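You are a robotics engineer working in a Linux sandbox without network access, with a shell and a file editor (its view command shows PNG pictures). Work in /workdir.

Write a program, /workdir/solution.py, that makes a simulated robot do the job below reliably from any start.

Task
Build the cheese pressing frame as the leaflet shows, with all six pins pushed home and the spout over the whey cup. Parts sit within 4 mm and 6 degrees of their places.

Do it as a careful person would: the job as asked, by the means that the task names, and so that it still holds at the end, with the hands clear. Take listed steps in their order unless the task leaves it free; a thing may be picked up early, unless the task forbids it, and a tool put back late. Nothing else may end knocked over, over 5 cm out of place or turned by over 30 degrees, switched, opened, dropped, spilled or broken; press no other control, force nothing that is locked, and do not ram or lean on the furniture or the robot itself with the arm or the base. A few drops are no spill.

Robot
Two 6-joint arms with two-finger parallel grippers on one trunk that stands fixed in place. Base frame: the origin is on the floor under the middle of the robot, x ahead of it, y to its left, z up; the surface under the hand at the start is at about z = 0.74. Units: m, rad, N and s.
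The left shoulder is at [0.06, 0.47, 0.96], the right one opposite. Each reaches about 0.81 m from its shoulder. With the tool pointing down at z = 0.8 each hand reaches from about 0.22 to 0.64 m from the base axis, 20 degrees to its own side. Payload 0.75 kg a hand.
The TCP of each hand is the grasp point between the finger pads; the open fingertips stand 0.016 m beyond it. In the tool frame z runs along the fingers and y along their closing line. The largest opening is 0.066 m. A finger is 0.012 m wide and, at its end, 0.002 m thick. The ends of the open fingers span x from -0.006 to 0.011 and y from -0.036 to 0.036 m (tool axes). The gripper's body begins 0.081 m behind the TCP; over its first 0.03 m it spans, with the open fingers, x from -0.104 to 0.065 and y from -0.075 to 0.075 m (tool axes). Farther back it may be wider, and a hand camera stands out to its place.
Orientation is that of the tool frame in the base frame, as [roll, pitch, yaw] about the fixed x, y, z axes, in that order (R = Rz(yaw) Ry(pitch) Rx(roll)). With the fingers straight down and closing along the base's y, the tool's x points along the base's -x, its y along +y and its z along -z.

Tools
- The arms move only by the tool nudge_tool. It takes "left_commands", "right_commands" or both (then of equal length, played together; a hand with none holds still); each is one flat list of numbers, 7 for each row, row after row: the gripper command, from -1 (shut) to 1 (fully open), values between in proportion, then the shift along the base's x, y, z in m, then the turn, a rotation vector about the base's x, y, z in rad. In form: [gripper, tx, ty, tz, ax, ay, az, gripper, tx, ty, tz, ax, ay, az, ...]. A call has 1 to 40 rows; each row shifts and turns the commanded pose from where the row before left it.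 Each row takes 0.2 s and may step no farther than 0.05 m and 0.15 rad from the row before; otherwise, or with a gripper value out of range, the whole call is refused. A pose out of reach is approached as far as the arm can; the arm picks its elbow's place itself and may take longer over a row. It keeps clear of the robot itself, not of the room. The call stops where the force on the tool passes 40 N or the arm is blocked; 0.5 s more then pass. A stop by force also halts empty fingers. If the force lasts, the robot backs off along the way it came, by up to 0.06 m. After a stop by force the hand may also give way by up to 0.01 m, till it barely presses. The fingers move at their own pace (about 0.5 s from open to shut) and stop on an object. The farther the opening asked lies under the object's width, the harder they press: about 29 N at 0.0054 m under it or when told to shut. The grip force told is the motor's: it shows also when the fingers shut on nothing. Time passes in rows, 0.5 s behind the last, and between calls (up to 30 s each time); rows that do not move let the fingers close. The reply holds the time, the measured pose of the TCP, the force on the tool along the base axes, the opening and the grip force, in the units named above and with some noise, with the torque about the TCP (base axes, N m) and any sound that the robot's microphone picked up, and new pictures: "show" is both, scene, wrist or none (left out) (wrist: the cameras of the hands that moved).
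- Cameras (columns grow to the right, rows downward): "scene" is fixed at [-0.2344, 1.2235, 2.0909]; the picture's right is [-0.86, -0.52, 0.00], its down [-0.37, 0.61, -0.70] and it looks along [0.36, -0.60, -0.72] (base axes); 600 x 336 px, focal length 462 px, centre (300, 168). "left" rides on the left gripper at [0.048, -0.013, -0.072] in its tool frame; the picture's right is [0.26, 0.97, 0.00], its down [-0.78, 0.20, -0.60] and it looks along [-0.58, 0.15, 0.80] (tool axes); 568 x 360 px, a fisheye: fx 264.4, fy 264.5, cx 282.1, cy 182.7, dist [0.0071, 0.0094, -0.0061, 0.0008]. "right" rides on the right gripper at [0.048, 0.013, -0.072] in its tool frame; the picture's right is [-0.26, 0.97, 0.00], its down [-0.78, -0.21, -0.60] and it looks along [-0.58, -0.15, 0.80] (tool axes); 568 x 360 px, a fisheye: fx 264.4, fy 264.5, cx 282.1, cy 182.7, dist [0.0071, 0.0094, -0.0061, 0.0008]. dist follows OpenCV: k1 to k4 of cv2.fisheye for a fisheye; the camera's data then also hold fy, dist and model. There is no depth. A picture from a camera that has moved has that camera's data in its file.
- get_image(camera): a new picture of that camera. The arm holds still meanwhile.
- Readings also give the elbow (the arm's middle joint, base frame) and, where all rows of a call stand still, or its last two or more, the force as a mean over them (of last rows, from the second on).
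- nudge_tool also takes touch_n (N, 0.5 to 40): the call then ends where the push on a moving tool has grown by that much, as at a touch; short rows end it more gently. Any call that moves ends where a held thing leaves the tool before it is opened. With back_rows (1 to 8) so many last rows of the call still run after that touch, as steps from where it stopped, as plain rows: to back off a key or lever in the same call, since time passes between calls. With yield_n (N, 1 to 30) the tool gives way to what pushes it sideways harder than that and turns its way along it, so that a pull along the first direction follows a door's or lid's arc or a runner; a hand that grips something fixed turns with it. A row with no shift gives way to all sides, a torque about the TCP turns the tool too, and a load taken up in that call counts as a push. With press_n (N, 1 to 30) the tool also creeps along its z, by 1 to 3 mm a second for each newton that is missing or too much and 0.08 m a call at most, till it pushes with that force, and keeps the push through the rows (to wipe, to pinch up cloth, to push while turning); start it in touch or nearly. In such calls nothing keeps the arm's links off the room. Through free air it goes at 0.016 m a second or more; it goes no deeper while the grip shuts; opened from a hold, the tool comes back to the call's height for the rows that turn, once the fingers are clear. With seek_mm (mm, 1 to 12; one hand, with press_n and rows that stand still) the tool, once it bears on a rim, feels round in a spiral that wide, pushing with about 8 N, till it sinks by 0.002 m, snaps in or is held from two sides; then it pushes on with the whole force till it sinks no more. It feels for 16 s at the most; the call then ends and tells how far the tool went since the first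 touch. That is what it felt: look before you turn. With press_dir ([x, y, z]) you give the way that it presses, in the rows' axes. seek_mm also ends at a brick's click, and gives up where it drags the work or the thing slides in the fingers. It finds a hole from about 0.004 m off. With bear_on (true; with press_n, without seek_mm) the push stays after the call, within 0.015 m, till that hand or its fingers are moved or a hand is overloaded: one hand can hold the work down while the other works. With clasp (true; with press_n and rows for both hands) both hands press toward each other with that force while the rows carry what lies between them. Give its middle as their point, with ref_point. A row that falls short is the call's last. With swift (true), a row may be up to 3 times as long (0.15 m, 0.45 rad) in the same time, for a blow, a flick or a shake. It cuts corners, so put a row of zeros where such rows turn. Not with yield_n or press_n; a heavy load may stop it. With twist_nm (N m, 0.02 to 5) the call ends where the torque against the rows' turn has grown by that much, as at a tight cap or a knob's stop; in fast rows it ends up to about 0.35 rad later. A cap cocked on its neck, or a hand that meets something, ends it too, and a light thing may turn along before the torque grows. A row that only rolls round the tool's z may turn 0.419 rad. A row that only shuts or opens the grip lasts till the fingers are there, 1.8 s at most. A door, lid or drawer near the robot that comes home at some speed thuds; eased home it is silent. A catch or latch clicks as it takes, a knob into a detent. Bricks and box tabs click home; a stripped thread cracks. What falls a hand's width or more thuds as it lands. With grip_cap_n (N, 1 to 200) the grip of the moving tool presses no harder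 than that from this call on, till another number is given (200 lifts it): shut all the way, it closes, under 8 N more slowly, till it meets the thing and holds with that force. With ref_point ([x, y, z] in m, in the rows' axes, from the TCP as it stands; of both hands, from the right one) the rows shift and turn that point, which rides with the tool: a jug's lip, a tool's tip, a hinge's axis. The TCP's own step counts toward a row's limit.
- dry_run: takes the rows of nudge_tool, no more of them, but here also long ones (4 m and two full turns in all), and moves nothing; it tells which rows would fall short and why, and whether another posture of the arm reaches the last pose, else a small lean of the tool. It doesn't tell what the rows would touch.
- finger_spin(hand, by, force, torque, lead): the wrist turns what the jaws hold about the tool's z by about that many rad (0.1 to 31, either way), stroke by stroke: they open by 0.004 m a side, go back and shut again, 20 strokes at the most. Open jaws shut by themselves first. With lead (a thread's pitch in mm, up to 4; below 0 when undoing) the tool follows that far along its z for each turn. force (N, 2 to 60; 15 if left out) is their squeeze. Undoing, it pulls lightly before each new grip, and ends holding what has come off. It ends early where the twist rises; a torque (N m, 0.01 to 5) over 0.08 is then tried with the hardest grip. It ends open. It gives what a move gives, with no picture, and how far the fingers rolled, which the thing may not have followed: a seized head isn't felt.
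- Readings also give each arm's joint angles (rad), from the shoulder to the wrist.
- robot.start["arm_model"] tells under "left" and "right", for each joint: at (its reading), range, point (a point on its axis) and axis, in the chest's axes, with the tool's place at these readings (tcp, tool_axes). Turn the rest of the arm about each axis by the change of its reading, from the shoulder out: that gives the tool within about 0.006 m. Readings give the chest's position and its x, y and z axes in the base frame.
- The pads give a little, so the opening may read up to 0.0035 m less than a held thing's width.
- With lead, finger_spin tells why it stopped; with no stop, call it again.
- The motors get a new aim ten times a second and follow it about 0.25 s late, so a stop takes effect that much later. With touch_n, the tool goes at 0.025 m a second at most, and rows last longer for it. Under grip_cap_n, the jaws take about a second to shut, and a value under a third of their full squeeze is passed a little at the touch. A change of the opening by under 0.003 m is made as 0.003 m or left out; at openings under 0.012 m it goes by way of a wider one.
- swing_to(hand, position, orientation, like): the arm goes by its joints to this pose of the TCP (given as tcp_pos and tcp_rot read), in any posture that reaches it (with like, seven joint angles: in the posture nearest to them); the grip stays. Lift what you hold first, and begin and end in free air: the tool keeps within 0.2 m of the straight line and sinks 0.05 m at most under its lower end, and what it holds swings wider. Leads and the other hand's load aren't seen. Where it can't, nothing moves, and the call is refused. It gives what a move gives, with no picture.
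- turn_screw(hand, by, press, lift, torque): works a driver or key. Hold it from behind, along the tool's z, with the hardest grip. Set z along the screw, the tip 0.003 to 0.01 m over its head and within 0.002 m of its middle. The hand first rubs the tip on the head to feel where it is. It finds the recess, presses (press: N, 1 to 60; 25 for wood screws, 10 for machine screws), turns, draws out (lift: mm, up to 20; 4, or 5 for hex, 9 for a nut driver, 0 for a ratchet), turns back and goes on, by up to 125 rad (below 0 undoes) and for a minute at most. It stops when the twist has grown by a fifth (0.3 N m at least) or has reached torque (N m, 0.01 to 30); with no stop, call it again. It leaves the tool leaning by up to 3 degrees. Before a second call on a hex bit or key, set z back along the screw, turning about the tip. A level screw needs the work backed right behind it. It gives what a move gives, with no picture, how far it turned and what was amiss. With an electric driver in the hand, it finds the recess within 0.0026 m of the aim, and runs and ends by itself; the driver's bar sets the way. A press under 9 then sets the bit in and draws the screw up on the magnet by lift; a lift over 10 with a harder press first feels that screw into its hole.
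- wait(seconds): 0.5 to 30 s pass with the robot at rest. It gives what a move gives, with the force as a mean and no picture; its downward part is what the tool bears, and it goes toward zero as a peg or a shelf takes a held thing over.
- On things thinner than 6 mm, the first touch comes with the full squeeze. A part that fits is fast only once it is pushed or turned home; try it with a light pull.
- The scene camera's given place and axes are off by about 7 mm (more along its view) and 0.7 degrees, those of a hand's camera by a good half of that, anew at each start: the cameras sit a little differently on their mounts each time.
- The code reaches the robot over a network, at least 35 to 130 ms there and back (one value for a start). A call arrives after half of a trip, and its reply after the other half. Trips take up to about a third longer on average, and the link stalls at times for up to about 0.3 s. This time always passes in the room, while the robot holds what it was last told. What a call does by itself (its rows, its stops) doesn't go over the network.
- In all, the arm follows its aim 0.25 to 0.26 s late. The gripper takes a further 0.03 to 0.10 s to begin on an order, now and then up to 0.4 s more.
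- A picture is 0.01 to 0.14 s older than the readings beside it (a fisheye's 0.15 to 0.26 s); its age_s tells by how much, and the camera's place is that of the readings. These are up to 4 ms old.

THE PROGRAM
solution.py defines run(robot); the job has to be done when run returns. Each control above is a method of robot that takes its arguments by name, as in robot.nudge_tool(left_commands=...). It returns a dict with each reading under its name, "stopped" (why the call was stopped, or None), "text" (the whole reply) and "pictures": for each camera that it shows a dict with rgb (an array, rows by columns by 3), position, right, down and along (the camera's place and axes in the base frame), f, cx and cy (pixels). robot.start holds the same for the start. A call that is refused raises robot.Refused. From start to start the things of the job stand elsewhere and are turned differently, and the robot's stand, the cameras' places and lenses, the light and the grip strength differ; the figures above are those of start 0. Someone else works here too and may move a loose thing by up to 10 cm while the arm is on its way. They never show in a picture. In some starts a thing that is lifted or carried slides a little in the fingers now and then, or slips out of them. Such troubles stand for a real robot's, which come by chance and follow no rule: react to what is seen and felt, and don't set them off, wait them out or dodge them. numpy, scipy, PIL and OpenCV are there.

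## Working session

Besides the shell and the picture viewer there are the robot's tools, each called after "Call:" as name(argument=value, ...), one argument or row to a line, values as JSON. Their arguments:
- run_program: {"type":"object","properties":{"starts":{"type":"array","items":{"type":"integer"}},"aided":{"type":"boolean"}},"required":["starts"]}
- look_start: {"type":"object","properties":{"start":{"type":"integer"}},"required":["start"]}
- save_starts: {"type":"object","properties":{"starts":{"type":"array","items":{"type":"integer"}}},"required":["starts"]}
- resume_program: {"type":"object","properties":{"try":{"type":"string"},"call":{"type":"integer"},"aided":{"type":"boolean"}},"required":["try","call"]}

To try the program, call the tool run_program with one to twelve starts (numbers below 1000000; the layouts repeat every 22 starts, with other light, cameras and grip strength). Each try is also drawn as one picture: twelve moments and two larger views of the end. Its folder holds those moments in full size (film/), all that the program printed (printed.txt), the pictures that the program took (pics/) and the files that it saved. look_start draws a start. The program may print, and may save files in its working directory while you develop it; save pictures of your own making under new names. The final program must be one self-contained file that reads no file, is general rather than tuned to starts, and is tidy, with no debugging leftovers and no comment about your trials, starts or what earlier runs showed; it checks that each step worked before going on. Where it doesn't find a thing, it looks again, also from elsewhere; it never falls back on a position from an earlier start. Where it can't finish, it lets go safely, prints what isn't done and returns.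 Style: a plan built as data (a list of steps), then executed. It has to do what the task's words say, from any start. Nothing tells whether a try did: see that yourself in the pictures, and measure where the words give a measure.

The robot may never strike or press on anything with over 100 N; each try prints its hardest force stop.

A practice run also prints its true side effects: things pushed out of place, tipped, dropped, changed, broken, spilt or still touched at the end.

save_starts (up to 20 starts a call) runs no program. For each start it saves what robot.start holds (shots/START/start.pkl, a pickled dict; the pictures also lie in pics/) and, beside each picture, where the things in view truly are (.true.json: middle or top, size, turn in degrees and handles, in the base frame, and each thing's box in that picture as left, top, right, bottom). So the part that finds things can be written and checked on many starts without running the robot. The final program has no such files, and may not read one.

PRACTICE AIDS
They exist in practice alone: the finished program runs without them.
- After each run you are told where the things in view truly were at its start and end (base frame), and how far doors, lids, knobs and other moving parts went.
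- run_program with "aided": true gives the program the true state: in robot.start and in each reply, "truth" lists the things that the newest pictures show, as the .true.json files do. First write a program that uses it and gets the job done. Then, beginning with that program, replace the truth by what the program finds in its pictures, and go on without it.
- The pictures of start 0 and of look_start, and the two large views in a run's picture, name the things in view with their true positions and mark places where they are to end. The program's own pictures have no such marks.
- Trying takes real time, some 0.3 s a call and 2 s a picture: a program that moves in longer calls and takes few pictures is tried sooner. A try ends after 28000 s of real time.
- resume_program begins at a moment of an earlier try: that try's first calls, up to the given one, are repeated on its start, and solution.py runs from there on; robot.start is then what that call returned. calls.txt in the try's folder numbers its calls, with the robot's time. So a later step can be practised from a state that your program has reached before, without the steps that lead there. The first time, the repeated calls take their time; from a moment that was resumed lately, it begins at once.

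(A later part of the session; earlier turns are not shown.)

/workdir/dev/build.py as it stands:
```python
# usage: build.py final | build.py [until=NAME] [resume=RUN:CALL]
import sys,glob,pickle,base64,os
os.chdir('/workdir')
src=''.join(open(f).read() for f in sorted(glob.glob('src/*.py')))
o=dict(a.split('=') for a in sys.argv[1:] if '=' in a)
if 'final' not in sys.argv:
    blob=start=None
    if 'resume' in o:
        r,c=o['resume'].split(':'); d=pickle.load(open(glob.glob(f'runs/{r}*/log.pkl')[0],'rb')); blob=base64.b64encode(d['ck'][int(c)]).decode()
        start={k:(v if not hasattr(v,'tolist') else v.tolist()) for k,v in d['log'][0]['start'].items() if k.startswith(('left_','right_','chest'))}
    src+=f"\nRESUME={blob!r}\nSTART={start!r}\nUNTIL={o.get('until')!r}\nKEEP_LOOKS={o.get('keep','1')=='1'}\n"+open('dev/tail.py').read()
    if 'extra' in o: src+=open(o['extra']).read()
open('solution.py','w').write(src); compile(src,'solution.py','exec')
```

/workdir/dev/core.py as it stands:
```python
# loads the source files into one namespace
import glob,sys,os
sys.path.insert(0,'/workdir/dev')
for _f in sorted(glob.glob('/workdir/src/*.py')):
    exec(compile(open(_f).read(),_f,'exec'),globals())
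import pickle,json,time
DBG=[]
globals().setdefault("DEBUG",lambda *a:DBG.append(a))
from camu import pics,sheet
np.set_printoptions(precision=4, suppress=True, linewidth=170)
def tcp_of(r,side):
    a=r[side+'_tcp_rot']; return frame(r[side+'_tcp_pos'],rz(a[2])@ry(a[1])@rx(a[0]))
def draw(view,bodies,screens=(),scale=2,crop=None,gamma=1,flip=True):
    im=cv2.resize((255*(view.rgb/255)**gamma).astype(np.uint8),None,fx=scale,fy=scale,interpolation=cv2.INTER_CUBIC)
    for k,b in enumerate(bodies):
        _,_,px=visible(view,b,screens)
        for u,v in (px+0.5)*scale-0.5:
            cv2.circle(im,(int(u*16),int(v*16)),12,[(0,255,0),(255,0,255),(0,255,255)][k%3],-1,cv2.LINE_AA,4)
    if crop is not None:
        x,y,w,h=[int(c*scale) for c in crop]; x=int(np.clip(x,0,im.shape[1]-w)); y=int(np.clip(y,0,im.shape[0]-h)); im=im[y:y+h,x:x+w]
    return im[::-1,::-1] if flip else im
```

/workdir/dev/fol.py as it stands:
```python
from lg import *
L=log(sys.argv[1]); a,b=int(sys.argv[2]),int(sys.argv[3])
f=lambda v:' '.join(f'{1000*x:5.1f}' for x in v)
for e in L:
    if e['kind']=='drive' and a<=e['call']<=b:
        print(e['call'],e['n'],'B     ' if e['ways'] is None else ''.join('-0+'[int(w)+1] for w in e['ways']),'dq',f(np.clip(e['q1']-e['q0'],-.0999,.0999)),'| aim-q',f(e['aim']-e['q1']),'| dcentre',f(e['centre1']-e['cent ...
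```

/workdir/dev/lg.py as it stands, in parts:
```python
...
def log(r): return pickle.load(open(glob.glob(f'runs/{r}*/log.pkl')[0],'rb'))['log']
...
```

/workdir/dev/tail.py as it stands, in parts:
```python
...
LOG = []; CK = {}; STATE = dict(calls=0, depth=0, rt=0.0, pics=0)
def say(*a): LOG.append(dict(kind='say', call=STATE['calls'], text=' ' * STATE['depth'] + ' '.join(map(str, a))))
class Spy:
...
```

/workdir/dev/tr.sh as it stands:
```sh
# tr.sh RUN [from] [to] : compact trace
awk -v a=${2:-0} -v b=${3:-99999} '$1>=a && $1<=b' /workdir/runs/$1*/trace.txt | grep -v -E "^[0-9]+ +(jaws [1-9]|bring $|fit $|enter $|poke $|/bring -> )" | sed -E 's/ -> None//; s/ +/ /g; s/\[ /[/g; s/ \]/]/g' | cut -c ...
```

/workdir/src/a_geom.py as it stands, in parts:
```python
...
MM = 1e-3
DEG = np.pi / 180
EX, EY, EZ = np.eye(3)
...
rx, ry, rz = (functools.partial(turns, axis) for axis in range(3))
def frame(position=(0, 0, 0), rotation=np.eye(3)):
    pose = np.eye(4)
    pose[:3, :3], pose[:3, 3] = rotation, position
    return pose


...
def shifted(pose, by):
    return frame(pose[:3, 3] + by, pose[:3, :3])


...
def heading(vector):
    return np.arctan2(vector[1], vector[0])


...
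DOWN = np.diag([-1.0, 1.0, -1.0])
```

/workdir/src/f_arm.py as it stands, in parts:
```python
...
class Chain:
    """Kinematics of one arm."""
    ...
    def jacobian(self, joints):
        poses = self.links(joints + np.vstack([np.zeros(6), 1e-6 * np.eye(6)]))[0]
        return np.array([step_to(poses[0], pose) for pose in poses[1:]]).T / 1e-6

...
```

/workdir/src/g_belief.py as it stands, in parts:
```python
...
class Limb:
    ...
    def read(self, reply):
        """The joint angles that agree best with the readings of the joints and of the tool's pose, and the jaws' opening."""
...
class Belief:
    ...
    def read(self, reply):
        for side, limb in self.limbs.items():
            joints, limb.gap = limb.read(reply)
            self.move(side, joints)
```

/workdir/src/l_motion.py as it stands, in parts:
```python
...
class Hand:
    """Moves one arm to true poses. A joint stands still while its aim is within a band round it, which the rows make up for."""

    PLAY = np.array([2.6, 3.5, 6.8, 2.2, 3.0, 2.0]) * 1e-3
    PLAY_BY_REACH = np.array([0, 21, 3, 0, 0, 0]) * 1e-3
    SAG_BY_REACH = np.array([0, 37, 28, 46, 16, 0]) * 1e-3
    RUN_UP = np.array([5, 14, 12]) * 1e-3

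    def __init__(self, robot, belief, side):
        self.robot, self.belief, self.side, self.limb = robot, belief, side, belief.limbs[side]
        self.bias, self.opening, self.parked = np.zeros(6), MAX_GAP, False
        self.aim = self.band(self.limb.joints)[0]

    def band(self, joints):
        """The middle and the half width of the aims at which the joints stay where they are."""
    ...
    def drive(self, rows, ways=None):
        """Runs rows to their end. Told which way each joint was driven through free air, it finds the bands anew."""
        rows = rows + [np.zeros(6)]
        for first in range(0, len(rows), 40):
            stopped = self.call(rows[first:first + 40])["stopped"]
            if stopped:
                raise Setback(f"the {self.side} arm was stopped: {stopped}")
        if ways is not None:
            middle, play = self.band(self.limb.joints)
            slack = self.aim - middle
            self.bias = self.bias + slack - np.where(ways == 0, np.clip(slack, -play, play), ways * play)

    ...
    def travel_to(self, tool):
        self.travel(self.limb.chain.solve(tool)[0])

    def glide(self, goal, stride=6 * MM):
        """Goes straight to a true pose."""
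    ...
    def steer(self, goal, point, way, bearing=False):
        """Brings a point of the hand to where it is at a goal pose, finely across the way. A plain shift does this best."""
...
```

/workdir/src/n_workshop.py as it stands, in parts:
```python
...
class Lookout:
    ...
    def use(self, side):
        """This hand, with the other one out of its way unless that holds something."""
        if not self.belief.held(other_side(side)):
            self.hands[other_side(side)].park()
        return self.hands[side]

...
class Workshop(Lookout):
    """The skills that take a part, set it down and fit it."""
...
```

```bash
cd /workdir && cat dev/stiff.py | head -30; cat > dev/t2.py <<'E'
from lg import *
np.set_printoptions(precision=2,suppress=True)
X=[];Y=[];Z=[]
for r in ('025','027'):
    L=log(r); calls={e['call']:e for e in L if e['kind']=='nudge_tool'}
    for e in L:
        if e['kind']=='drive':
            s=e['side']; rr=calls[e['call']]['r']; ch=Chain(s,np.array([0,0,0.96])); J=ch.jacobian(e['q1'])
            Y.append(J.T@np.r_[rr[s+'_wrist_force'],rr[s+'_moment']]); X.append(e['aim']-e['q1']); Z.append(J[2])
X,Y,Z=map(np.array,(X,Y,Z))
for j in range(6):
    A=np.column_stack([X[:,j],Z[:,j],np.ones(len(X))]); c=np.linalg.lstsq(A,Y[:,j],rcond=None)[0]
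    B=np.column_stack([Y[:,j],Z[:,j],np.ones(len(X))]); d=np.linalg.lstsq(B,X[:,j],rcond=None)[0]
    print(j,c,1/d[0],'res',np.std(A@c-Y[:,j]),'sd',np.std(Y[:,j]),np.std(X[:,j])*1e3)
E
python dev/t2.py; bash dev/tr.sh 025 100 226 | grep -A22 -E "STEP (right|left) socket" | head -5;  bash dev/tr.sh 025 100 226 | grep -E "STEP|move_to|steer|review|poke|seek" | tail -42
```

```text
from lg import *
np.set_printoptions(precision=2,suppress=True,linewidth=200)
for run in sys.argv[1:]:
    L=log(run); D={s:[] for s in SIDES}; last=None; prev={}
    for e in L:
        if e['kind']=='nudge_tool': last=e['r']
        if e['kind']=='follow':
            s=e['side']; ch=Chain(s,np.array([0,0,.9601])); J=ch.jacobian(e['q1'])
            w=np.r_[last[s+'_wrist_force'],last[s+'_moment']]
            cur=np.r_[e['aim1']-e['q1'],-J.T@w]
            if s in prev and np.abs(e['q1']-e['q0']).max()<0.08: D[s].append(np.r_[cur-prev[s],e['bearing']])
            prev[s]=cur
            if 219<=e['call']<=226 or 146<=e['call']<=152: print(e['call'],cur[:6]*1e3,cur[6:],w)
    for s in SIDES:
        A=np.array(D[s])
        if len(A)<8: continue
        print(run,s,len(A))
        for j in range(6):
            x,y=A[:,j],A[:,6+j]; k=x@y/(x@x)
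            print(' q',j,'K %.1f res %.3f of %.3f'%(k,np.std(y-k*x),np.std(y)))
0 [-11.75   0.    -0.06] -427.48676271183757 res 0.6434120244769901 sd 0.6524377506359271 9.207401618000615
1 [-34.66   0.7    0.44] -145.90260987907405 res 1.0268262928377183 sd 1.1864597066090934 17.9291632578622
2 [-37.38  -1.46  -0.19] -206.33179768012172 res 1.6131142281413553 sd 1.7888927198285778 20.337486049985426
3 [-0.   -1.07  0.01] -19388.327968309557 res 0.19661740264895902 sd 0.20479511971505257 23.066774654642987
4 [ 3.25 -2.07  0.38] 1149.3630375815883 res 1.3319889646508958 sd 1.3375150258128048 22.011201886152314
5 [ 0.16  0.   -0.  ] 13.509656223220619 res 0.03401329961452161 sd 0.03421206416042985 23.52728792845475
190 ==== STEP left socket pin call 190
190 next_move pin -> move pin 0.4 
190 take pin right c0.2+0.0 w16 gap36 z[50 0 -87] x[-87 0 -50] at[-16 0 12]
193 look r 7 dtool [-0.5 -0.3 -0.3]
195 glide err[-1. -1.1 -2.3 -0.4 0.5 -0.1] F[-3.8 -2.1 3.5]
190 ==== STEP left socket pin call 190
198 steer err[-0.2 -0.5 -0.5 0.3 -0.3 0.1] F[-3.2 -1.2 2.8]
199 steer err[-0.4 -0.2 0.3 0.3 -0.2 0.2] F[-3.6 -1.4 3.6]
209 steer err[0.4 1.2 3.1 0.2 0.1 0.5] F[-3. -8.2 0.1]
209 move_to 45.5m -> -0.4m 
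210 steer err[0.3 1. 3.7 0.3 0. 0.4] F[-3.9 -9.6 2.8]
210 move_to 42.5m -> -0.3m 
211 steer err[-3.1 1.6 -0.5 0.3 0.3 0.5] F[-3.6 -9.1 2.9]
211 move_to 32.0m -> 3.1m 
212 steer err[-0.1 0.4 0.2 0.4 0.2 0.5] F[-3.3 -9.9 3.]
212 move_to 19.1m -> 0.1m 
213 steer err[-2.4 0.7 0.5 0.6 0.3 0.8] F[-4.3 -11.1 3.3]
213 move_to 3.2m -> 2.4m 
214 steer err[-4.4 1.1 0.4 0.4 0.6 0.6] F[-9.3 -16.6 6.1]
214 move_to -3.0m -> 4.5m 
221 steer err[-0.6 0.5 -0.2 0.1 0. 0.3] F[-4.1 -10. 2.3]
222 steer err[-3.6 1.2 -0.8 0.1 0.1 0.6] F[-5.2 -9.7 3.]
226 /poke off[-3.4 -0.1 1.8] rot[0.1 -0.8 -0.1] h3.4
226 ==== STEP cup call 226
```

```bash
cd /workdir && cat > dev/t2.py <<'E'
from lg import *
np.set_printoptions(precision=2,suppress=True)
X=[];Y=[];C=[]
for r in ('025','027'):
    L=log(r); calls={e['call']:e for e in L if e['kind']=='nudge_tool'}; prev={}
    for e in L:
        if e['kind']=='drive':
            s=e['side']; rr=calls[e['call']]['r']; ch=Chain(s,np.array([0,0,0.96])); J=ch.jacobian(e['q1'])
            cur=np.r_[e['aim']-e['q1'],-J.T@np.r_[rr[s+'_wrist_force'],rr[s+'_moment']]]
            if s in prev and np.abs(e['q1']-e['q0']).max()<0.15: X.append(cur-prev[s]); C.append(e['call'])
            prev[s]=cur
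            if r=='027' and 389<=e['call']<=403: print(e['call'],cur[:6]*1e3,cur[6:])
X=np.array(X)
for j in range(6):
    x,y=X[:,j],X[:,6+j]; k=x@y/(x@x); print(j,'K %.1f inv %.1f res %.3f of %.3f'%(k,y@y/(x@y),np.std(y-k*x),np.std(y)), np.std(x)*1e3)
E
python dev/t2.py
```

```text
389 [ -7.02   9.41 -28.98   5.6   12.04 -12.55] [ 0.55 -0.98 -2.85 -0.11 -1.76 -0.02]
391 [ -8.98   7.71 -26.97  10.43  10.83  -9.26] [ 0.39 -0.85 -2.87 -0.12 -1.85  0.01]
392 [ -6.5    9.88 -30.39  11.39  12.05  -8.9 ] [ 0.61 -0.76 -1.78  0.13 -1.17  0.03]
393 [ -7.12  10.03 -33.99  10.6   17.58 -12.71] [ 0.41 -0.36 -2.29  0.03 -1.64  0.04]
394 [-13.7   11.84 -33.01   7.48  15.01 -19.7 ] [-0.88 -0.53 -2.77 -0.47 -1.98 -0.05]
395 [-16.94  11.95 -39.2    2.52  11.75 -16.81] [ 0.37 -1.42 -3.36 -0.24 -2.37 -0.01]
396 [  0.5   -5.13 -23.45   4.95   7.37  -7.07] [ 0.63 -1.02 -1.76  0.04 -0.99 -0.04]
398 [ -1.74 -24.77 -26.39   6.23  12.19 -13.78] [ 0.39 -2.16 -1.13  0.06  0.15 -0.01]
400 [ -3.5  -19.59 -13.05   9.65   6.4   -9.24] [-0.56  0.38  2.98 -0.04  2.17 -0.05]
401 [ -6.31   2.71 -13.7    8.63   5.98 -12.02] [-0.08  1.11  1.41  0.13  0.56 -0.01]
402 [-41.42  18.22 -40.22  -6.85   2.56 -16.74] [-3.05  1.09 -3.93 -1.25 -3.86 -0.03]
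403 [ -1.3  -23.91  -7.31   3.09  13.38  -4.41] [-0.69 -0.04  2.83 -0.14  2.56 -0.01]
0 K 53.9 inv 295.1 res 0.696 of 0.769 6.105236334170609
1 K 52.1 inv 185.9 res 1.343 of 1.580 15.740961015302487
2 K 196.1 inv 281.2 res 1.237 of 2.257 9.651376496002511
3 K 9.0 inv 295.0 res 0.261 of 0.265 5.125915150872377
4 K -0.2 inv -467882.7 res 1.669 of 1.669 4.94438712010109
5 K -0.5 inv -124.7 res 0.041 of 0.041 5.372002487635695
```

```bash
cd /workdir && python dev/fol.py 027 242 249; echo; python dev/fol.py 027 296 303; cat > dev/t2.py <<'E'
from lg import *
np.set_printoptions(precision=1,suppress=True)
for j in (1,2):
  print('joint',j+1)
  for r in ('025','027'):
    L=log(r); prev={}
    for e in L:
        if e['kind']=='drive':
            s=e['side']; p=prev.get(s); prev[s]=e; dq=e['q1']-e['q0']
            if p is None or e['ways'] is None or p['ways'] is None or np.abs(dq).max()>0.12 or abs(dq[j])<1e-3: continue
            if e['ways'][j]*p['ways'][j]<0 and np.sign(dq[j])==e['ways'][j]:
                ch=Chain(s,np.array([0,0,0.96])); re=ch.jacobian(e['q1'])[2]
                w=((e['aim']-e['q1'])-(p['aim']-p['q1']))[j]*e['ways'][j]/2
                print(e['call'],s[0],int(e['ways'][j]),'half %.1f model %.1f reach %.2f %.2f dq %.0f prev dq %.0f'%(w*1e3,1e3*(Hand.PLAY+Hand.PLAY_BY_REACH*abs(re))[j],re[1],re[2],dq[j]*1e3,(p['q1']-p['q0'])[j]*1e3))
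E
python dev/t2.py
```

```text
242 17 ++--+- dq  49.6  99.9 -99.9 -99.9  88.7 -99.9 | aim-q  10.2  -0.3  19.3 -25.5 -59.7  23.3 | dcentre -11.5 -19.2  33.8   7.3 -38.5 -12.8
244 4 -+++-- dq -11.5   1.8  42.0   0.7 -69.4 -10.8 | aim-q   0.7  -0.3  23.4 -16.7 -57.3  21.9 | dcentre  -4.3  -0.0 -11.0   4.2   8.4  -1.4
246 2 -+---+ dq  -5.1   8.6 -17.1   3.7  -0.8   1.2 | aim-q   4.5   1.3  17.2 -25.3 -60.5  31.4 | dcentre   3.8   1.7   9.0  -4.2  -3.1   5.4
247 3 +0+--+ dq   1.7  -0.0  37.1  -1.8 -38.1  17.2 | aim-q  12.3  -4.1  25.3 -31.6 -59.2  35.9 | dcentre   2.6   0.0  -7.2  -6.4   1.3   4.5
248 2 ++-0+0 dq   2.1   8.3 -16.9  -0.0   8.0  -0.3 | aim-q  12.2   5.7  11.0 -29.1 -54.2  34.2 | dcentre  -0.1   4.4   0.9   0.0  -1.1   0.0
249 4 B      dq   1.9   6.5  14.7  -7.3 -34.1  18.9 | aim-q  10.2  16.4  29.4 -32.3 -69.0  31.2 | dcentre   0.0   0.0   0.0   0.0   0.0   0.0

296 25 ++++++ dq  99.9  61.2 -99.9  33.4  99.9  99.9 | aim-q   3.4 -16.3  22.2 -20.2 -28.1  20.1 | dcentre  -1.6   1.1  -1.3   3.5  -1.3  -7.3
298 4 -++--- dq -10.7  17.4   0.0   1.0 -18.2 -13.3 | aim-q   1.5 -19.9  30.2 -26.1 -35.4  27.1 | dcentre   3.2  -3.6   7.9  -1.6  -1.3  11.0
300 3 ++-+++ dq   2.7   4.6  -6.6   2.0  -1.4  18.4 | aim-q   5.6 -11.5  12.9 -16.9 -23.2  23.1 | dcentre  -1.0   8.5  -1.7   4.8   6.3  -8.0
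301 2 +0+0-+ dq   0.8   1.4  45.8  -1.4 -26.0  19.9 | aim-q   6.4 -26.1  11.9 -20.7 -23.5  21.4 | dcentre   0.7   0.0 -16.7   0.0   5.6  -1.7
302 2 ++-0+- dq   4.0  10.4 -32.8  -0.1  16.3  -3.7 | aim-q   5.0 -10.8   0.8 -17.8 -22.9  17.7 | dcentre  -1.4   0.7   4.5   0.0  -5.3   0.3
303 3 B      dq  -2.4  16.0  -4.2  -0.4 -11.4   0.0 | aim-q   0.5  -9.3   4.0 -19.6 -29.1  20.4 | dcentre   0.0   0.0   0.0   0.0   0.0   0.0
joint 2
208 r 1 half 13.9 model 17.4 reach -0.66 -0.38 dq 2 prev dq 1
240 l -1 half 13.6 model 10.7 reach -0.34 -0.16 dq -63 prev dq 10
244 l -1 half 15.3 model 13.9 reach -0.49 -0.24 dq -6 prev dq 360
246 l 1 half 15.7 model 13.9 reach -0.50 -0.24 dq 1 prev dq -6
268 r -1 half 17.7 model 14.4 reach -0.52 -0.24 dq -38 prev dq 6
240 l -1 half 15.3 model 10.7 reach -0.34 -0.16 dq -54 prev dq 7
294 r -1 half 23.1 model 16.3 reach -0.61 -0.33 dq -26 prev dq 16
312 r 1 half 14.2 model 12.6 reach -0.43 -0.21 dq 91 prev dq -440
319 r -1 half 14.4 model 12.7 reach -0.44 -0.22 dq -59 prev dq 9
348 l -1 half 16.0 model 11.8 reach -0.40 -0.20 dq -54 prev dq 11
352 l -1 half 17.2 model 14.7 reach -0.53 -0.32 dq -31 prev dq 106
354 l 1 half 15.3 model 14.7 reach -0.53 -0.32 dq 2 prev dq -31
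361 l 1 half 15.9 model 14.8 reach -0.54 -0.32 dq 2 prev dq -6
389 r 1 half 15.0 model 14.5 reach -0.52 -0.31 dq 29 prev dq -417
joint 3
233 l 1 half 5.0 model 7.3 reach -0.35 -0.16 dq 28 prev dq -179
240 l -1 half 4.8 model 7.3 reach -0.34 -0.16 dq -10 prev dq 0
244 l 1 half 10.0 model 7.5 reach -0.49 -0.24 dq 28 prev dq -688
261 r 1 half 7.5 model 7.5 reach -0.52 -0.24 dq 36 prev dq -1119
240 l -1 half 3.3 model 7.3 reach -0.34 -0.16 dq -12 prev dq 7
244 l 1 half 2.1 model 7.6 reach -0.49 -0.25 dq 42 prev dq -557
246 l -1 half 3.1 model 7.6 reach -0.50 -0.26 dq -17 prev dq 42
247 l 1 half 4.0 model 7.6 reach -0.49 -0.25 dq 37 prev dq -17
248 l -1 half 7.1 model 7.6 reach -0.50 -0.25 dq -17 prev dq 37
261 r 1 half 4.0 model 7.5 reach -0.52 -0.24 dq 72 prev dq -1139
263 r -1 half 10.6 model 7.5 reach -0.52 -0.24 dq -5 prev dq 72
265 r 1 half 8.7 model 7.5 reach -0.52 -0.24 dq 10 prev dq -5
273 r 1 half 12.4 model 7.9 reach -0.65 -0.37 dq 25 prev dq -170
300 r -1 half 8.6 model 7.8 reach -0.60 -0.32 dq -7 prev dq 0
301 r 1 half -0.5 model 7.7 reach -0.60 -0.31 dq 46 prev dq -7
302 r -1 half 5.5 model 7.7 reach -0.60 -0.31 dq -33 prev dq 46
312 r -1 half 10.3 model 7.4 reach -0.43 -0.21 dq -39 prev dq 1136
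319 r 1 half 7.5 model 7.5 reach -0.44 -0.22 dq 5 prev dq -5
352 l 1 half 11.0 model 7.8 reach -0.53 -0.32 dq 64 prev dq -991
378 r 1 half 3.3 model 7.6 reach -0.55 -0.27 dq 73 prev dq -1223
380 r -1 half 2.8 model 7.6 reach -0.55 -0.26 dq -14 prev dq 73
385 r -1 half 6.4 model 7.6 reach -0.55 -0.27 dq -5 prev dq 21
389 r -1 half 9.2 model 7.7 reach -0.52 -0.31 dq -33 prev dq 315
```

```bash
cd /workdir && python - <<'E'
import re
s=open('src/l_motion.py').read()
s=s.replace('''        """Runs rows to their end. Told which way each joint was driven through free air, it finds the bands anew."""
        rows = rows + [np.zeros(6)]
''','''        """Runs rows, easing out lest the joints overshoot. Told which way each was driven through free air, it finds the bands anew."""
        rows = list(rows)
        while np.linalg.norm(rows[-1] * (1, 1, 1, 0.1, 0.1, 0.1)) > 0.4 * MM:
            rows[-1:] = [rows[-1] / 2] * 2
        rows.append(np.zeros(6))
''')
open('src/l_motion.py','w').write(s)
E
cat > dev/x4.py <<'E'

def run(robot):
    spy = Spy(robot); LOG.append(dict(kind='start', start={k: v for k, v in spy.start.items() if k != 'pictures'})); shop = Workshop(spy); rng = np.random.default_rng(1); t0 = time.time()
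    shop.belief.table.fixtures = []
    for side, places in (('left', [(0.42, 0.05, 0.93), (0.4, 0.35, 0.9)]), ('right', [(0.42, -0.03, 0.93), (0.55, -0.3, 0.9)])):
        h = shop.hands[side]; shop.use(side)
        for p in places:
            T = frame(p, ry(-25 * DEG) @ rz(np.pi) @ DOWN); h.travel_to(T)
            for k in range(14):
                G = shifted(T, rng.normal(0, 5 * MM, 3))
                if k % 2: h.steer(G, G[:3, 3], EZ)
                else: h.glide(G)
    print(STATE, time.time() - t0)
    pickle.dump(dict(log=LOG, ck=CK), open('log.pkl', 'wb'))
    open('trace.txt', 'w').write(''.join(f"{e['call']} {e['text']}\n" for e in LOG if e['kind'] == 'say'))
E
python dev/build.py extra=dev/x4.py
```

```text
(no output)
```

Call:
run_program(
  starts=[33],
)

```text
start 33: the program ran to its end; ended at 168 s after 63 calls; force stops 0; side effects: none; picture: runs/028_start33/film.png
truly, at the start (base frame, m): tall post middle [0.583, 0.375, 0.753], turned 78.0 degrees; short post middle [0.522, 0.37, 0.753], turned 90.0 degrees; spouted dish middle [0.561, -0.198, 0.754], turned 6.0 degrees; baby cheese mould middle [0.681, -0.279, 0.77], turned 107.0 degrees; blue follower middle [0.376, -0.14, 0.755], turned -164.0 degrees; guide bar middle [0.451, 0.373, 0.749], turned -88.0 degrees; forked plunger middle [0.315, 0.296, 0.75], turned -127.0 degrees; press lever middle [0.557, 0.125, 0.751], turned -67.0 degrees; weight peg middle [0.447, -0.447, 0.78], turned -175.0 degrees; knobbed pin middle [0.424, 0.178, 0.748], turned -96.0 degrees; knobbed pin middle [0.274, 0.023, 0.748], turned -134.0 degrees; knobbed pin middle [0.343, -0.018, 0.748], turned -149.0 degrees; knobbed pin middle [0.26, -0.405, 0.75], turned 32.0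 degrees; knobbed pin middle [0.267, -0.343, 0.756], turned -104.0 degrees; knobbed pin middle [0.389, -0.362, 0.748], turned -123.0 degrees; large iron weight middle [0.497, -0.327, 0.748], turned -112.0 degrees
truly, at the end (base frame, m): tall post middle [0.583, 0.375, 0.753], turned 78.0 degrees; short post middle [0.522, 0.37, 0.753], turned 90.0 degrees; spouted dish middle [0.561, -0.198, 0.754], turned 6.0 degrees; baby cheese mould middle [0.681, -0.279, 0.77], turned 107.0 degrees; blue follower middle [0.376, -0.14, 0.755], turned -164.0 degrees; guide bar middle [0.451, 0.373, 0.749], turned -88.0 degrees; forked plunger middle [0.315, 0.296, 0.75], turned -127.0 degrees; press lever middle [0.557, 0.125, 0.751], turned -67.0 degrees; weight peg middle [0.447, -0.447, 0.78], turned -175.0 degrees; knobbed pin middle [0.424, 0.178, 0.748], turned -96.0 degrees; knobbed pin middle [0.274, 0.023, 0.748], turned -134.0 degrees; knobbed pin middle [0.343, -0.018, 0.748], turned -149.0 degrees; knobbed pin middle [0.26, -0.405, 0.75], turned 32.0 degrees; knobbed pin middle [0.267, -0.343, 0.756], turned -104.0 degrees; knobbed pin middle [0.389, -0.362, 0.748], turned -123.0 degrees; large iron weight middle [0.497, -0.327, 0.748], turned -112.0 degrees
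{'calls': 63, 'depth': 0, 'rt': 152.19770622253418, 'pics': 0} 153.1066415309906
```

```bash
cd /workdir && cat > dev/t2.py <<'E'
from lg import *
for r in sys.argv[1:]:
    L=log(r); N=[(len(next(v for k,v in e['kw'].items() if 'commands' in k))//7,e['rt'],e['r']['clock']) for e in L if e['kind']=='nudge_tool']; N=np.array(N)
    print(r,len(N),N[:,:2].sum(0),N[-1,2]-N[0,2],np.polyfit(N[:,0],N[:,1],1),'pics',np.mean([e['rt'] for e in L if e['kind']=='get_image'] or [0]))
E
python dev/t2.py 025 027 028; bash dev/tr.sh 028 | cut -c1-60 | awk '{printf "%s %s %s %s %s | ", $1,$2,$3,$4,$5; if (NR%4==0) print ""}'; python dev/fol.py 028 3 17
```

```text
025 73 [535.     218.5011] 180.09999999999997 [0.2111 1.4462] pics 0.8871505856513977
027 140 [1140.      409.5472] 340.49999999999994 [0.2437 0.9409] pics 0.9423764253917494
028 63 [661.     152.1979] 161.9 [0.1951 0.3691] pics 0.0
3 glide err[0.3 0.6 -0.5 | 4 steer err[0.7 -0.2 -0.2 | 5 glide err[-0.2 -0.8 0.7 | 6 steer err[-0.4 0.1 0.3 | 
7 glide err[0.2 -0.2 -1.1 | 8 steer err[0.7 0.4 0.2 | 9 glide err[0.3 0.3 0.6 | 10 steer err[-0.9 -1.4 -0.6 | 
11 glide err[0.8 0.9 0.4 | 12 steer err[-0.5 -1.1 1.3 | 13 glide err[0.4 0.4 -1.5 | 14 steer err[0.3 0.1 0.8 | 
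15 glide err[-0.5 0.5 -2.4 | 16 steer err[-0.3 -0.3 0.9 | 18 glide err[-0.1 0.7 -1. | 19 steer err[0.2 -0.3 1.1 | 
20 glide err[1.3 -0.3 2.9 | 21 steer err[-0.1 -0.2 -0.5 | 22 glide err[-0.9 -0.2 -2. | 23 steer err[0.7 0. 0.7 | 
24 glide err[-0.1 -0.7 1.6 | 25 steer err[0.2 1.2 -0.2 | 26 glide err[0.5 -1.3 -0.3 | 27 steer err[0.6 -0.4 1.5 | 
28 glide err[0.7 0.2 -0.1 | 29 steer err[-1.6 1. -1.6 | 30 glide err[0.9 -1. 1.3 | 31 steer err[-0.3 0.6 -1.8 | 
35 glide err[-0. -1.9 -0.9 | 36 steer err[-0.9 1.1 1.7 | 37 glide err[0.9 -0.6 -0.4 | 38 steer err[0. -0.3 1.1 | 
39 glide err[-0.5 1.3 0.5 | 40 steer err[0.8 -0.3 0.9 | 41 glide err[0.1 0.3 -0.8 | 42 steer err[-0.1 -0.2 -0.2 | 
43 glide err[0.9 0.6 0.7 | 44 steer err[-1.2 -1.3 -0.8 | 45 glide err[-0.6 0.5 -2.5 | 46 steer err[1.8 -0. 1.8 | 
47 glide err[0.2 0.7 3.9 | 48 steer err[-0.3 -0.1 -1.4 | 50 glide err[-0.1 -0.6 0.2 | 51 steer err[-0.6 1.3 1.3 | 
52 glide err[-0.4 -1.3 -2.7 | 53 steer err[-0. 0.7 0.2 | 54 glide err[0. -0.2 -0.7 | 55 steer err[0.2 0.5 0.8 | 
56 glide err[0.4 -0.5 1.1 | 57 steer err[0. -0.1 1.5 | 58 glide err[-0.7 0.8 -0.5 | 59 steer err[0.8 -0.3 0.7 | 
60 glide err[0.2 -0.3 -0.4 | 61 steer err[0. 0. -1.2 | 62 glide err[0. -0.3 1.9 | 63 steer err[0. -0.3 -0.1 | 
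3 3 --+00- dq  -9.6 -14.0  15.3   0.3  -5.3 -10.8 | aim-q  -1.6 -34.5  -9.5  -4.8   9.5   1.6 | dcentre   1.6   2.0  -5.4   0.0   2.3   3.9
4 3 +-+-++ dq  15.3 -13.7  21.2  -9.2   1.1  24.8 | aim-q   3.2 -36.6  -8.2  -1.6  10.1  -0.3 | dcentre  -0.5  -2.3   1.2   5.1   0.5  -5.9
5 2 -+-++- dq  -5.4   8.4 -17.3  10.8   0.7  -9.3 | aim-q  -1.6  -4.9 -24.6  -1.7  14.2  -5.8 | dcentre   0.4   2.0  -0.7  -4.5   4.1  -1.6
6 2 -+-++- dq  -4.4  12.1 -22.0   1.5   5.9  -8.8 | aim-q  -2.4  -2.6 -28.2   0.1  16.5  -7.0 | dcentre  -0.8   2.4  -3.5   1.8   2.3  -1.2
7 3 +++--+ dq  10.1   5.0  13.3  -7.6  -6.6  13.7 | aim-q   3.3  -4.5 -12.6  -4.9  12.8  -1.5 | dcentre   0.5  -2.0  -0.1  -0.5   2.3   1.5
8 3 -+-++- dq -12.6  12.4 -29.7   4.2  18.3 -25.9 | aim-q  -0.7  -5.0 -26.6   0.2  17.3  -5.9 | dcentre   1.2  -0.4   1.6   0.8  -1.5  -0.4
9 3 +-+--+ dq  12.9 -12.0  13.8   0.1   2.8  16.2 | aim-q   5.6 -38.5  -1.5  -7.7  -0.2   6.9 | dcentre   1.1  -3.6   9.4  -3.5 -11.5   8.8
10 3 --+0-- dq  -9.2 -21.0  23.0   1.7  -8.0  -9.1 | aim-q  -2.0 -41.2   1.7  -5.9  -1.0   0.4 | dcentre  -2.3  -2.9   3.2   0.0  -0.8  -2.5
11 5 ++--++ dq  31.9  21.9 -20.2  -5.7   5.0  34.9 | aim-q   6.6  -8.5 -16.8 -11.5   8.2  11.0 | dcentre   3.3   2.9  -2.9  -3.8   3.2   6.6
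12 5 -0-++- dq -25.1   0.2 -11.5   5.8  14.4 -32.0 | aim-q  -1.1 -27.5 -14.6  -5.1   6.7  -1.7 | dcentre  -2.5   0.0   2.2   2.0  -1.5  -8.7
13 4 -+-+-- dq -15.8  43.7 -54.2   0.9  -4.1 -15.2 | aim-q  -1.0 -12.3 -13.7  -2.3  -1.2  -2.2 | dcentre   0.1  -3.6   1.1   2.7  -1.8  -0.4
14 5 --+++- dq  -8.9 -31.1  27.7   4.2   3.5 -15.9 | aim-q  -0.7 -38.9  -3.3  -1.0  10.1  -3.2 | dcentre   0.4   3.5  -5.3   1.2   5.3  -1.0
15 4 +++--+ dq  34.2  10.2   2.1  -8.8   0.2  42.2 | aim-q   3.8 -12.4  -4.3  -4.3   2.0   1.2 | dcentre  -0.8  -3.8  -1.1   1.2  -2.1   0.3
16 2 -++0-- dq  -6.8   2.0   0.1   0.1  -7.0  -5.3 | aim-q  -2.3 -11.8  -2.1  -2.6  -0.5  -4.1 | dcentre  -0.9   0.6   2.3   0.0  -2.5  -1.2
17 29 --++-- dq -99.9 -99.9  99.9  57.6 -99.9 -99.9 | aim-q   0.2 -29.7   0.3  -2.6   5.0   5.3 | dcentre   2.5   1.2   1.9  -4.6   6.0   9.4
```

```bash
cd /workdir && sed -i 's/> 0.4 \* MM:/> self.LAST_ROW:/; s/    RUN_UP = np.array(\[5, 14, 12\]) \* 1e-3/&\n    LAST_ROW = 0.4 * MM/' src/l_motion.py && cat > dev/x4.py <<'E'

def run(robot):
    spy = Spy(robot); LOG.append(dict(kind='start', start={k: v for k, v in spy.start.items() if k != 'pictures'})); shop = Workshop(spy); t0 = time.time()
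    shop.belief.table.fixtures = []
    for side, places in (('left', [(0.42, 0.05, 0.93)]), ('right', [(0.42, -0.03, 0.93)])):
        h = shop.hands[side]; shop.use(side)
        for p in places:
            T = frame(p, ry(-25 * DEG) @ rz(np.pi) @ DOWN); h.travel_to(T)
            for last in (0.4, 1.3, 5):
                Hand.LAST_ROW = last * MM; rng = np.random.default_rng(1); say('last', last)
                for k in range(12):
                    G = shifted(T, rng.normal(0, 3 * MM, 3))
                    h.steer(G, G[:3, 3], EZ)
    print(STATE, time.time() - t0)
    pickle.dump(dict(log=LOG, ck=CK), open('log.pkl', 'wb'))
    open('trace.txt', 'w').write(''.join(f"{e['call']} {e['text']}\n" for e in LOG if e['kind'] == 'say'))
E
python dev/build.py extra=dev/x4.py
```

```text
(no output)
```

Call:
run_program(
  starts=[33],
)

```text
start 33: the program ran to its end; ended at 155 s after 78 calls; force stops 0; side effects: none; picture: runs/029_start33/film.png
truly, at the start (base frame, m): tall post middle [0.583, 0.375, 0.753], turned 78.0 degrees; short post middle [0.522, 0.37, 0.753], turned 90.0 degrees; spouted dish middle [0.561, -0.198, 0.754], turned 6.0 degrees; baby cheese mould middle [0.681, -0.279, 0.77], turned 107.0 degrees; blue follower middle [0.376, -0.14, 0.755], turned -164.0 degrees; guide bar middle [0.451, 0.373, 0.749], turned -88.0 degrees; forked plunger middle [0.315, 0.296, 0.75], turned -127.0 degrees; press lever middle [0.557, 0.125, 0.751], turned -67.0 degrees; weight peg middle [0.447, -0.447, 0.78], turned -175.0 degrees; knobbed pin middle [0.424, 0.178, 0.748], turned -96.0 degrees; knobbed pin middle [0.274, 0.023, 0.748], turned -134.0 degrees; knobbed pin middle [0.343, -0.018, 0.748], turned -149.0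 degrees; knobbed pin middle [0.26, -0.405, 0.75], turned 32.0 degrees; knobbed pin middle [0.267, -0.343, 0.756], turned -104.0 degrees; knobbed pin middle [0.389, -0.362, 0.748], turned -123.0 degrees; large iron weight middle [0.497, -0.327, 0.748], turned -112.0 degrees
truly, at the end (base frame, m): tall post middle [0.583, 0.375, 0.753], turned 78.0 degrees; short post middle [0.522, 0.37, 0.753], turned 90.0 degrees; spouted dish middle [0.561, -0.198, 0.754], turned 6.0 degrees; baby cheese mould middle [0.681, -0.279, 0.77], turned 107.0 degrees; blue follower middle [0.376, -0.14, 0.755], turned -164.0 degrees; guide bar middle [0.451, 0.373, 0.749], turned -88.0 degrees; forked plunger middle [0.315, 0.296, 0.75], turned -127.0 degrees; press lever middle [0.557, 0.125, 0.751], turned -67.0 degrees; weight peg middle [0.447, -0.447, 0.78], turned -175.0 degrees; knobbed pin middle [0.424, 0.178, 0.748], turned -96.0 degrees; knobbed pin middle [0.274, 0.023, 0.748], turned -134.0 degrees; knobbed pin middle [0.343, -0.018, 0.748], turned -149.0 degrees; knobbed pin middle [0.26, -0.405, 0.75], turned 32.0 degrees; knobbed pin middle [0.267, -0.343, 0.756], turned -104.0 degrees; knobbed pin middle [0.389, -0.362, 0.748], turned -123.0 degrees; large iron weight middle [0.497, -0.327, 0.748], turned -112.0 degrees
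{'calls': 78, 'depth': 0, 'rt': 135.4630422592163, 'pics': 0} 136.43595576286316
```

```bash
cd /workdir && bash dev/tr.sh 029 | cut -c1-60 | awk '{printf "%s %s %s | ", $3,$4,$5; if (NR%13==0) print ""}' | sed 's/err//g'; python dev/fol.py 029 3 38
```

```text
0.4   | [0.9 0.1 -0.1 | [-0.1 -0. 0.3 | [-0.7 0.1 -0. | [0. 0.2 1. | [0.3 -0.2 0.6 | [0.2 0.8 -1.7 | [0.7 -0.3 0.8 | [-0.8 -0.7 0.6 | [1.5 0.5 2.1 | [-1.4 -1.3 -0.2 | [0. 0.2 -1.4 | [0.4 0.2 0.7 | 
1.3   | [0.3 -0.4 -0. | [0.4 -0.2 -0.4 | [-0.8 0.7 -0.6 | [0.3 -0.2 2. | [0.2 -0.3 -0.1 | [-0.3 0.4 -0.4 | [0.2 0.4 -0.5 | [-0.9 -0.3 -1.8 | [1.4 -1.3 3.7 | [-0.6 -0.8 -0.2 | [0.4 0.5 -0.5 | [0.9 -0. 0.6 | 
5   | [0.1 -0.8 0.4 | [-0.6 0.2 -0.3 | [0.1 0.2 0.1 | [-0.2 0.3 -0.4 | [0.1 -0.7 0.7 | [-0.2 0.6 -1.8 | [-0.1 -0.5 0.2 | [-0.2 0.1 -0.1 | [0.5 0.4 0. | [0.2 0.1 0.1 | [-0.2 -0.1 -0.4 | [0.4 0.1 0.6 | 
0.4   | [0.3 -1.2 -0.3 | [1.3 0.4 1.6 | [-1.1 1. 0.8 | [-0.3 -0.5 -0.6 | [0.4 0.5 0.8 | [-0.6 -0.6 0.5 | [0.5 -0.2 -1.1 | [0. 0.3 -0.5 | [0.4 0.3 -0.1 | [-0.3 0.4 0.5 | [0.6 0.1 1.3 | [0.5 -0.5 0.3 | 
1.3   | [-0.1 1.2 1.3 | [0.5 -0.2 1.3 | [-0.7 1.4 0.3 | [0.1 -0.5 0.2 | [0.9 -0.2 0. | [-0.5 -0.5 -0.8 | [-0.6 -0.2 -0.8 | [-0. -1.2 -0.3 | [0.3 0.9 1.1 | [-0.3 0.5 0.3 | [0.3 -0.3 0.3 | [0.6 -0. -0.3 | 
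5   | [0.5 1. 0.6 | [-0.3 -0.1 -0. | [-0.5 -0.3 0.1 | [-0.1 -0.7 0.1 | [0.7 0.4 0.5 | [-0.3 -0.3 -0.5 | [-0.3 0.3 0.2 | [0.5 -0.6 0.6 | [-0.1 1.1 0.6 | [-0.9 0. 0.2 | [0.7 0.1 -0.4 | [0.5 0.7 1.7 | 
3 1 --+00- dq  -6.5  -8.2   4.9   0.0   0.0  -8.0 | aim-q  -0.3 -37.8  -3.7  -7.9   5.5  -1.5 | dcentre   1.5  -1.7   2.4   0.0   0.0   1.8
4 2 +-+-0+ dq   9.8 -11.9  17.8  -2.8  -0.2  14.0 | aim-q   4.9 -37.1  -4.1  -9.9   5.9   2.3 | dcentre  -0.0   0.5  -0.4  -0.3   0.0  -0.3
5 2 -0+--0 dq  -1.3  -0.4   4.9  -4.9 -14.9   0.9 | aim-q  -2.5 -25.0  -6.1  -5.9   4.0  -0.8 | dcentre  -2.1   0.0  -2.0   4.0  -1.1   0.0
6 2 -+-00- dq  -3.2   5.6 -13.5  -0.3   0.1   0.1 | aim-q  -2.3  -4.4 -23.2  -4.0   6.8  -6.1 | dcentre   0.1   2.9  -1.3   0.0   0.0  -4.3
7 2 +0+--+ dq   6.4  -0.4  13.5  -6.0 -11.2  14.2 | aim-q   2.8 -14.5  -6.7  -4.8   4.7   0.1 | dcentre  -0.1   0.0   0.8   1.1   0.7   2.1
8 2 -0+0-- dq  -8.4   2.0   3.2   0.0 -11.8  -5.2 | aim-q  -1.3 -11.0  -8.9  -3.2   5.7  -4.3 | dcentre   1.1   0.0  -2.2   0.0   1.0  -0.4
9 3 +0-0+0 dq   8.9  -0.2 -12.1  -0.1  20.9   1.6 | aim-q   4.7  -8.9 -23.9  -1.4  13.7  -2.4 | dcentre   0.8   0.0   0.6   0.0   2.0   0.0
10 4 ---++- dq  -5.0  -1.2 -11.5   9.1  31.2 -24.7 | aim-q  -2.6 -33.5 -23.7  -0.4  11.8  -6.3 | dcentre  -2.1   0.7   0.2  -0.0  -2.0  -2.0
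11 6 +0+--+ dq  17.5  -0.8  13.0 -11.8 -31.7  42.1 | aim-q   5.4 -10.2  -7.4  -4.8   6.1   0.2 | dcentre   2.8   0.0   0.7   0.0   0.4   2.5
12 3 -0++0- dq -11.1   0.2   2.6   1.5   0.8 -17.2 | aim-q  -3.4 -23.0  -7.1   0.3   6.2  -6.9 | dcentre  -3.7   0.0   0.4   0.7   0.0  -3.2
13 4 -+-+0- dq -12.8  26.2 -34.7   5.4   0.1 -15.8 | aim-q  -2.7  -5.3 -24.1  -0.5   8.6  -6.8 | dcentre   0.7  -1.5  -1.4  -0.9   0.0   0.1
14 5 --0++- dq  -6.1 -10.7  -2.1   7.0  23.4 -19.5 | aim-q  -2.1 -34.3 -13.7  -0.1  11.8  -6.5 | dcentre   0.7   1.1   0.0   0.5  -0.3   0.3
15 2 +-+--+ dq   8.0  -6.9  16.7  -0.5  -2.7  15.9 | aim-q   3.6 -36.0  -5.4  -6.0   4.9  -1.6 | dcentre   0.4  -1.9   3.0  -1.5  -1.0   0.9
16 2 +-+--+ dq   7.8 -10.7  18.3  -3.6  -3.7  10.3 | aim-q   3.9 -38.1  -3.1  -5.9   4.5  -0.3 | dcentre   0.3  -2.3   2.3   0.1  -0.4   1.3
17 2 -0+0-0 dq  -2.3  -1.5   4.9  -0.3 -10.5   0.0 | aim-q  -2.0 -29.2  -7.4  -5.3   4.4  -4.9 | dcentre  -0.6   0.0  -4.2   0.0  -0.1  -0.6
18 2 -+-00- dq  -2.9   5.2 -17.5  -0.1  -0.0  -2.9 | aim-q  -1.6  -5.0 -22.9  -3.9   6.7  -6.2 | dcentre   0.4   3.3   0.2   0.0   0.0  -1.3
19 2 +0+--+ dq   6.6   0.4  17.4  -6.6 -13.8  15.3 | aim-q   3.3 -18.1  -8.4  -4.0   7.4  -1.2 | dcentre  -0.3   0.0  -1.2   1.9   3.0   1.0
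20 2 -000-- dq  -7.0  -0.0   0.0  -0.1  -7.0  -5.1 | aim-q  -2.2 -12.4  -8.9  -2.1   4.7  -6.3 | dcentre  -0.3   0.0   0.0   0.0  -2.7  -1.1
21 2 +0-0++ dq   7.2  -0.4  -3.3  -0.0  13.6  -0.0 | aim-q   3.9  -9.1 -27.3  -1.3  13.5  -1.5 | dcentre   0.9   0.0  -3.3   0.0   2.8   0.9
22 4 --0++- dq  -5.1  -3.1  -3.0   6.0  17.7 -16.0 | aim-q  -3.1 -38.5 -12.2  -0.4   9.8  -6.8 | dcentre  -1.8  -3.7   0.0  -0.7  -3.8  -1.3
23 5 ++--0+ dq  19.3   8.8 -19.2  -3.9  -0.2  27.0 | aim-q   2.9  -5.3 -22.2  -4.9   8.3  -2.9 | dcentre   0.8   3.4   5.1  -0.1   0.0  -0.1
24 4 -0++0- dq -14.3  -0.2   8.4   0.0  -0.3 -18.0 | aim-q  -4.3 -33.2  -7.5   1.1   4.7  -8.6 | dcentre  -2.1   0.0  -1.0   1.6   0.0  -1.7
25 4 -+-+-- dq -11.8  21.1 -27.9   3.3  -8.0  -9.2 | aim-q  -2.7  -5.1 -25.0  -0.5   5.2  -7.8 | dcentre   1.7   0.4  -1.7  -1.6   1.4   0.8
26 4 --+++- dq  -6.3 -13.2   6.9   5.7  10.1 -16.9 | aim-q  -1.1 -35.5  -8.0  -1.1  11.5  -4.3 | dcentre   1.6  -0.3   1.3  -0.7   0.3   3.5
27 2 +-+-0+ dq   9.3  -7.5  15.7  -0.4   0.2  15.6 | aim-q   3.7 -36.7  -5.1  -6.1   7.7  -1.4 | dcentre  -0.4  -1.4   2.9  -0.6   0.0  -1.1
28 2 +-+--+ dq   8.7 -12.6  22.3  -4.6  -2.1  12.5 | aim-q   2.6 -36.0  -7.6  -4.8   5.4  -2.8 | dcentre  -1.1   0.5  -2.5   1.3  -0.1  -1.4
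29 2 -0+0-0 dq  -4.7  -0.2   2.1  -0.2 -17.1  -0.2 | aim-q  -2.1 -22.8  -8.4  -5.3   5.8  -5.6 | dcentre   0.5   0.0  -0.7  -0.5   0.4   0.0
30 2 -0+--+ dq  -1.9   0.3   2.0  -3.9 -16.2   2.1 | aim-q  -2.2  -6.6  -9.7  -4.5   5.6  -2.0 | dcentre  -0.2   0.0  -1.3   0.8  -0.2   0.8
31 2 +0+--+ dq   7.1   1.2   5.1  -4.7  -2.9  17.0 | aim-q   2.5  -7.8  -6.9  -4.3   5.7  -3.4 | dcentre  -0.5   0.0   2.8   0.2   0.1  -1.5
32 2 -+00-- dq  -7.9   4.0   0.1  -0.5  -5.9  -9.0 | aim-q  -2.6  -8.5  -7.3  -1.4   3.8  -6.1 | dcentre   0.2  -2.3   0.0   0.0  -1.9   1.3
33 3 ++-++0 dq   9.6  -0.1 -11.0   0.4  21.1   0.0 | aim-q   2.0  -6.9 -24.5   0.6  12.7  -4.2 | dcentre  -0.7   1.6  -2.0   0.5   2.8   0.0
34 4 --0++- dq  -8.9  -6.9  -0.1   8.5  15.6 -19.4 | aim-q  -3.3 -35.8 -12.1   0.2  13.0  -9.6 | dcentre  -0.1   1.0   0.0  -0.4   0.4  -3.4
35 5 ++---+ dq  21.1  13.5 -10.2  -6.5  -1.9  30.3 | aim-q   2.7  -5.5 -25.4  -3.8   7.0  -3.6 | dcentre   0.8   0.4  -0.9   0.5  -0.1   1.9
36 4 -0-++- dq -17.4   0.3  -6.7   6.7   9.3 -28.3 | aim-q  -1.9 -24.7 -25.5  -0.2  12.6  -8.8 | dcentre   0.7   0.0  -0.2  -0.9  -0.4  -1.2
37 4 -+-0-- dq  -7.4  21.1 -26.3   0.3 -10.3  -3.6 | aim-q  -2.1  -5.1 -28.0  -1.0   9.0  -7.5 | dcentre  -0.2   0.6  -2.4   0.0   2.4   1.3
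38 5 ---++- dq  -6.6  -5.4  -8.4   8.0  31.1 -24.3 | aim-q  -1.6 -33.5 -30.0   0.8  16.2  -8.6 | dcentre   0.5   1.6  -2.1   1.0   1.2  -1.1
```

```bash
cd /workdir && cat > dev/t2.py <<'E'
from lg import *
L=log('027')
for e in L:
    if e['kind']=='snap' and e['call'] in (231,253,259,262,269,272,274,282,297,299,307,310,334,370):
        for k,p,r,h in e['things']:
            if k=='dish': print(e['call'],r,h,np.round(p[:3,3],4),'%.1f'%(heading(p[:3,0])/DEG))
E
python dev/t2.py; python dev/lg.py 027 259 269 272 282 299 310 f=dish:-55,0,20 w=200,150 s=2 c=3
```

```text
231 None None [ 0.5577 -0.184   0.7401] 95.8
253 None None [ 0.5577 -0.1838  0.7401] 95.8
259 True None [ 0.5579 -0.1838  0.7403] 94.9
262 True None [ 0.5578 -0.184   0.7403] 95.8
269 True right [ 0.5575 -0.1871  0.7596] 95.1
272 True right [0.4289 0.049  0.7935] -1.0
274 True right [0.4321 0.0479 0.7837] -0.3
282 True None [0.4309 0.0483 0.7615] -0.2
297 True None [0.4309 0.0482 0.7615] -0.2
299 True None [0.4309 0.0482 0.7616] -0.6
307 True None [0.4308 0.0483 0.7615] -1.5
310 True None [0.4309 0.0483 0.7614] -1.5
334 True None [0.4309 0.0484 0.7613] -1.6
370 True None [0.4309 0.0487 0.7613] -3.0
```

View /workdir/v/a.png

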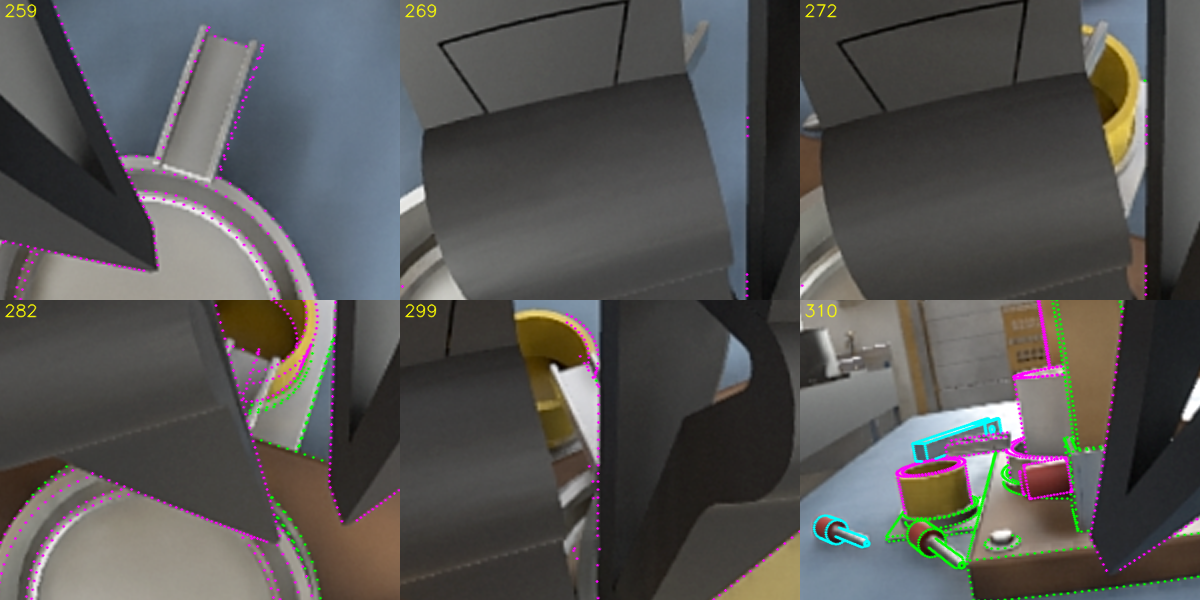

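```bash
cd /workdir && python dev/lg.py 027 313 320 325 both f=follower:0,0,10 w=260,200 s=1.5 c=3
```

```text
(no output)
```

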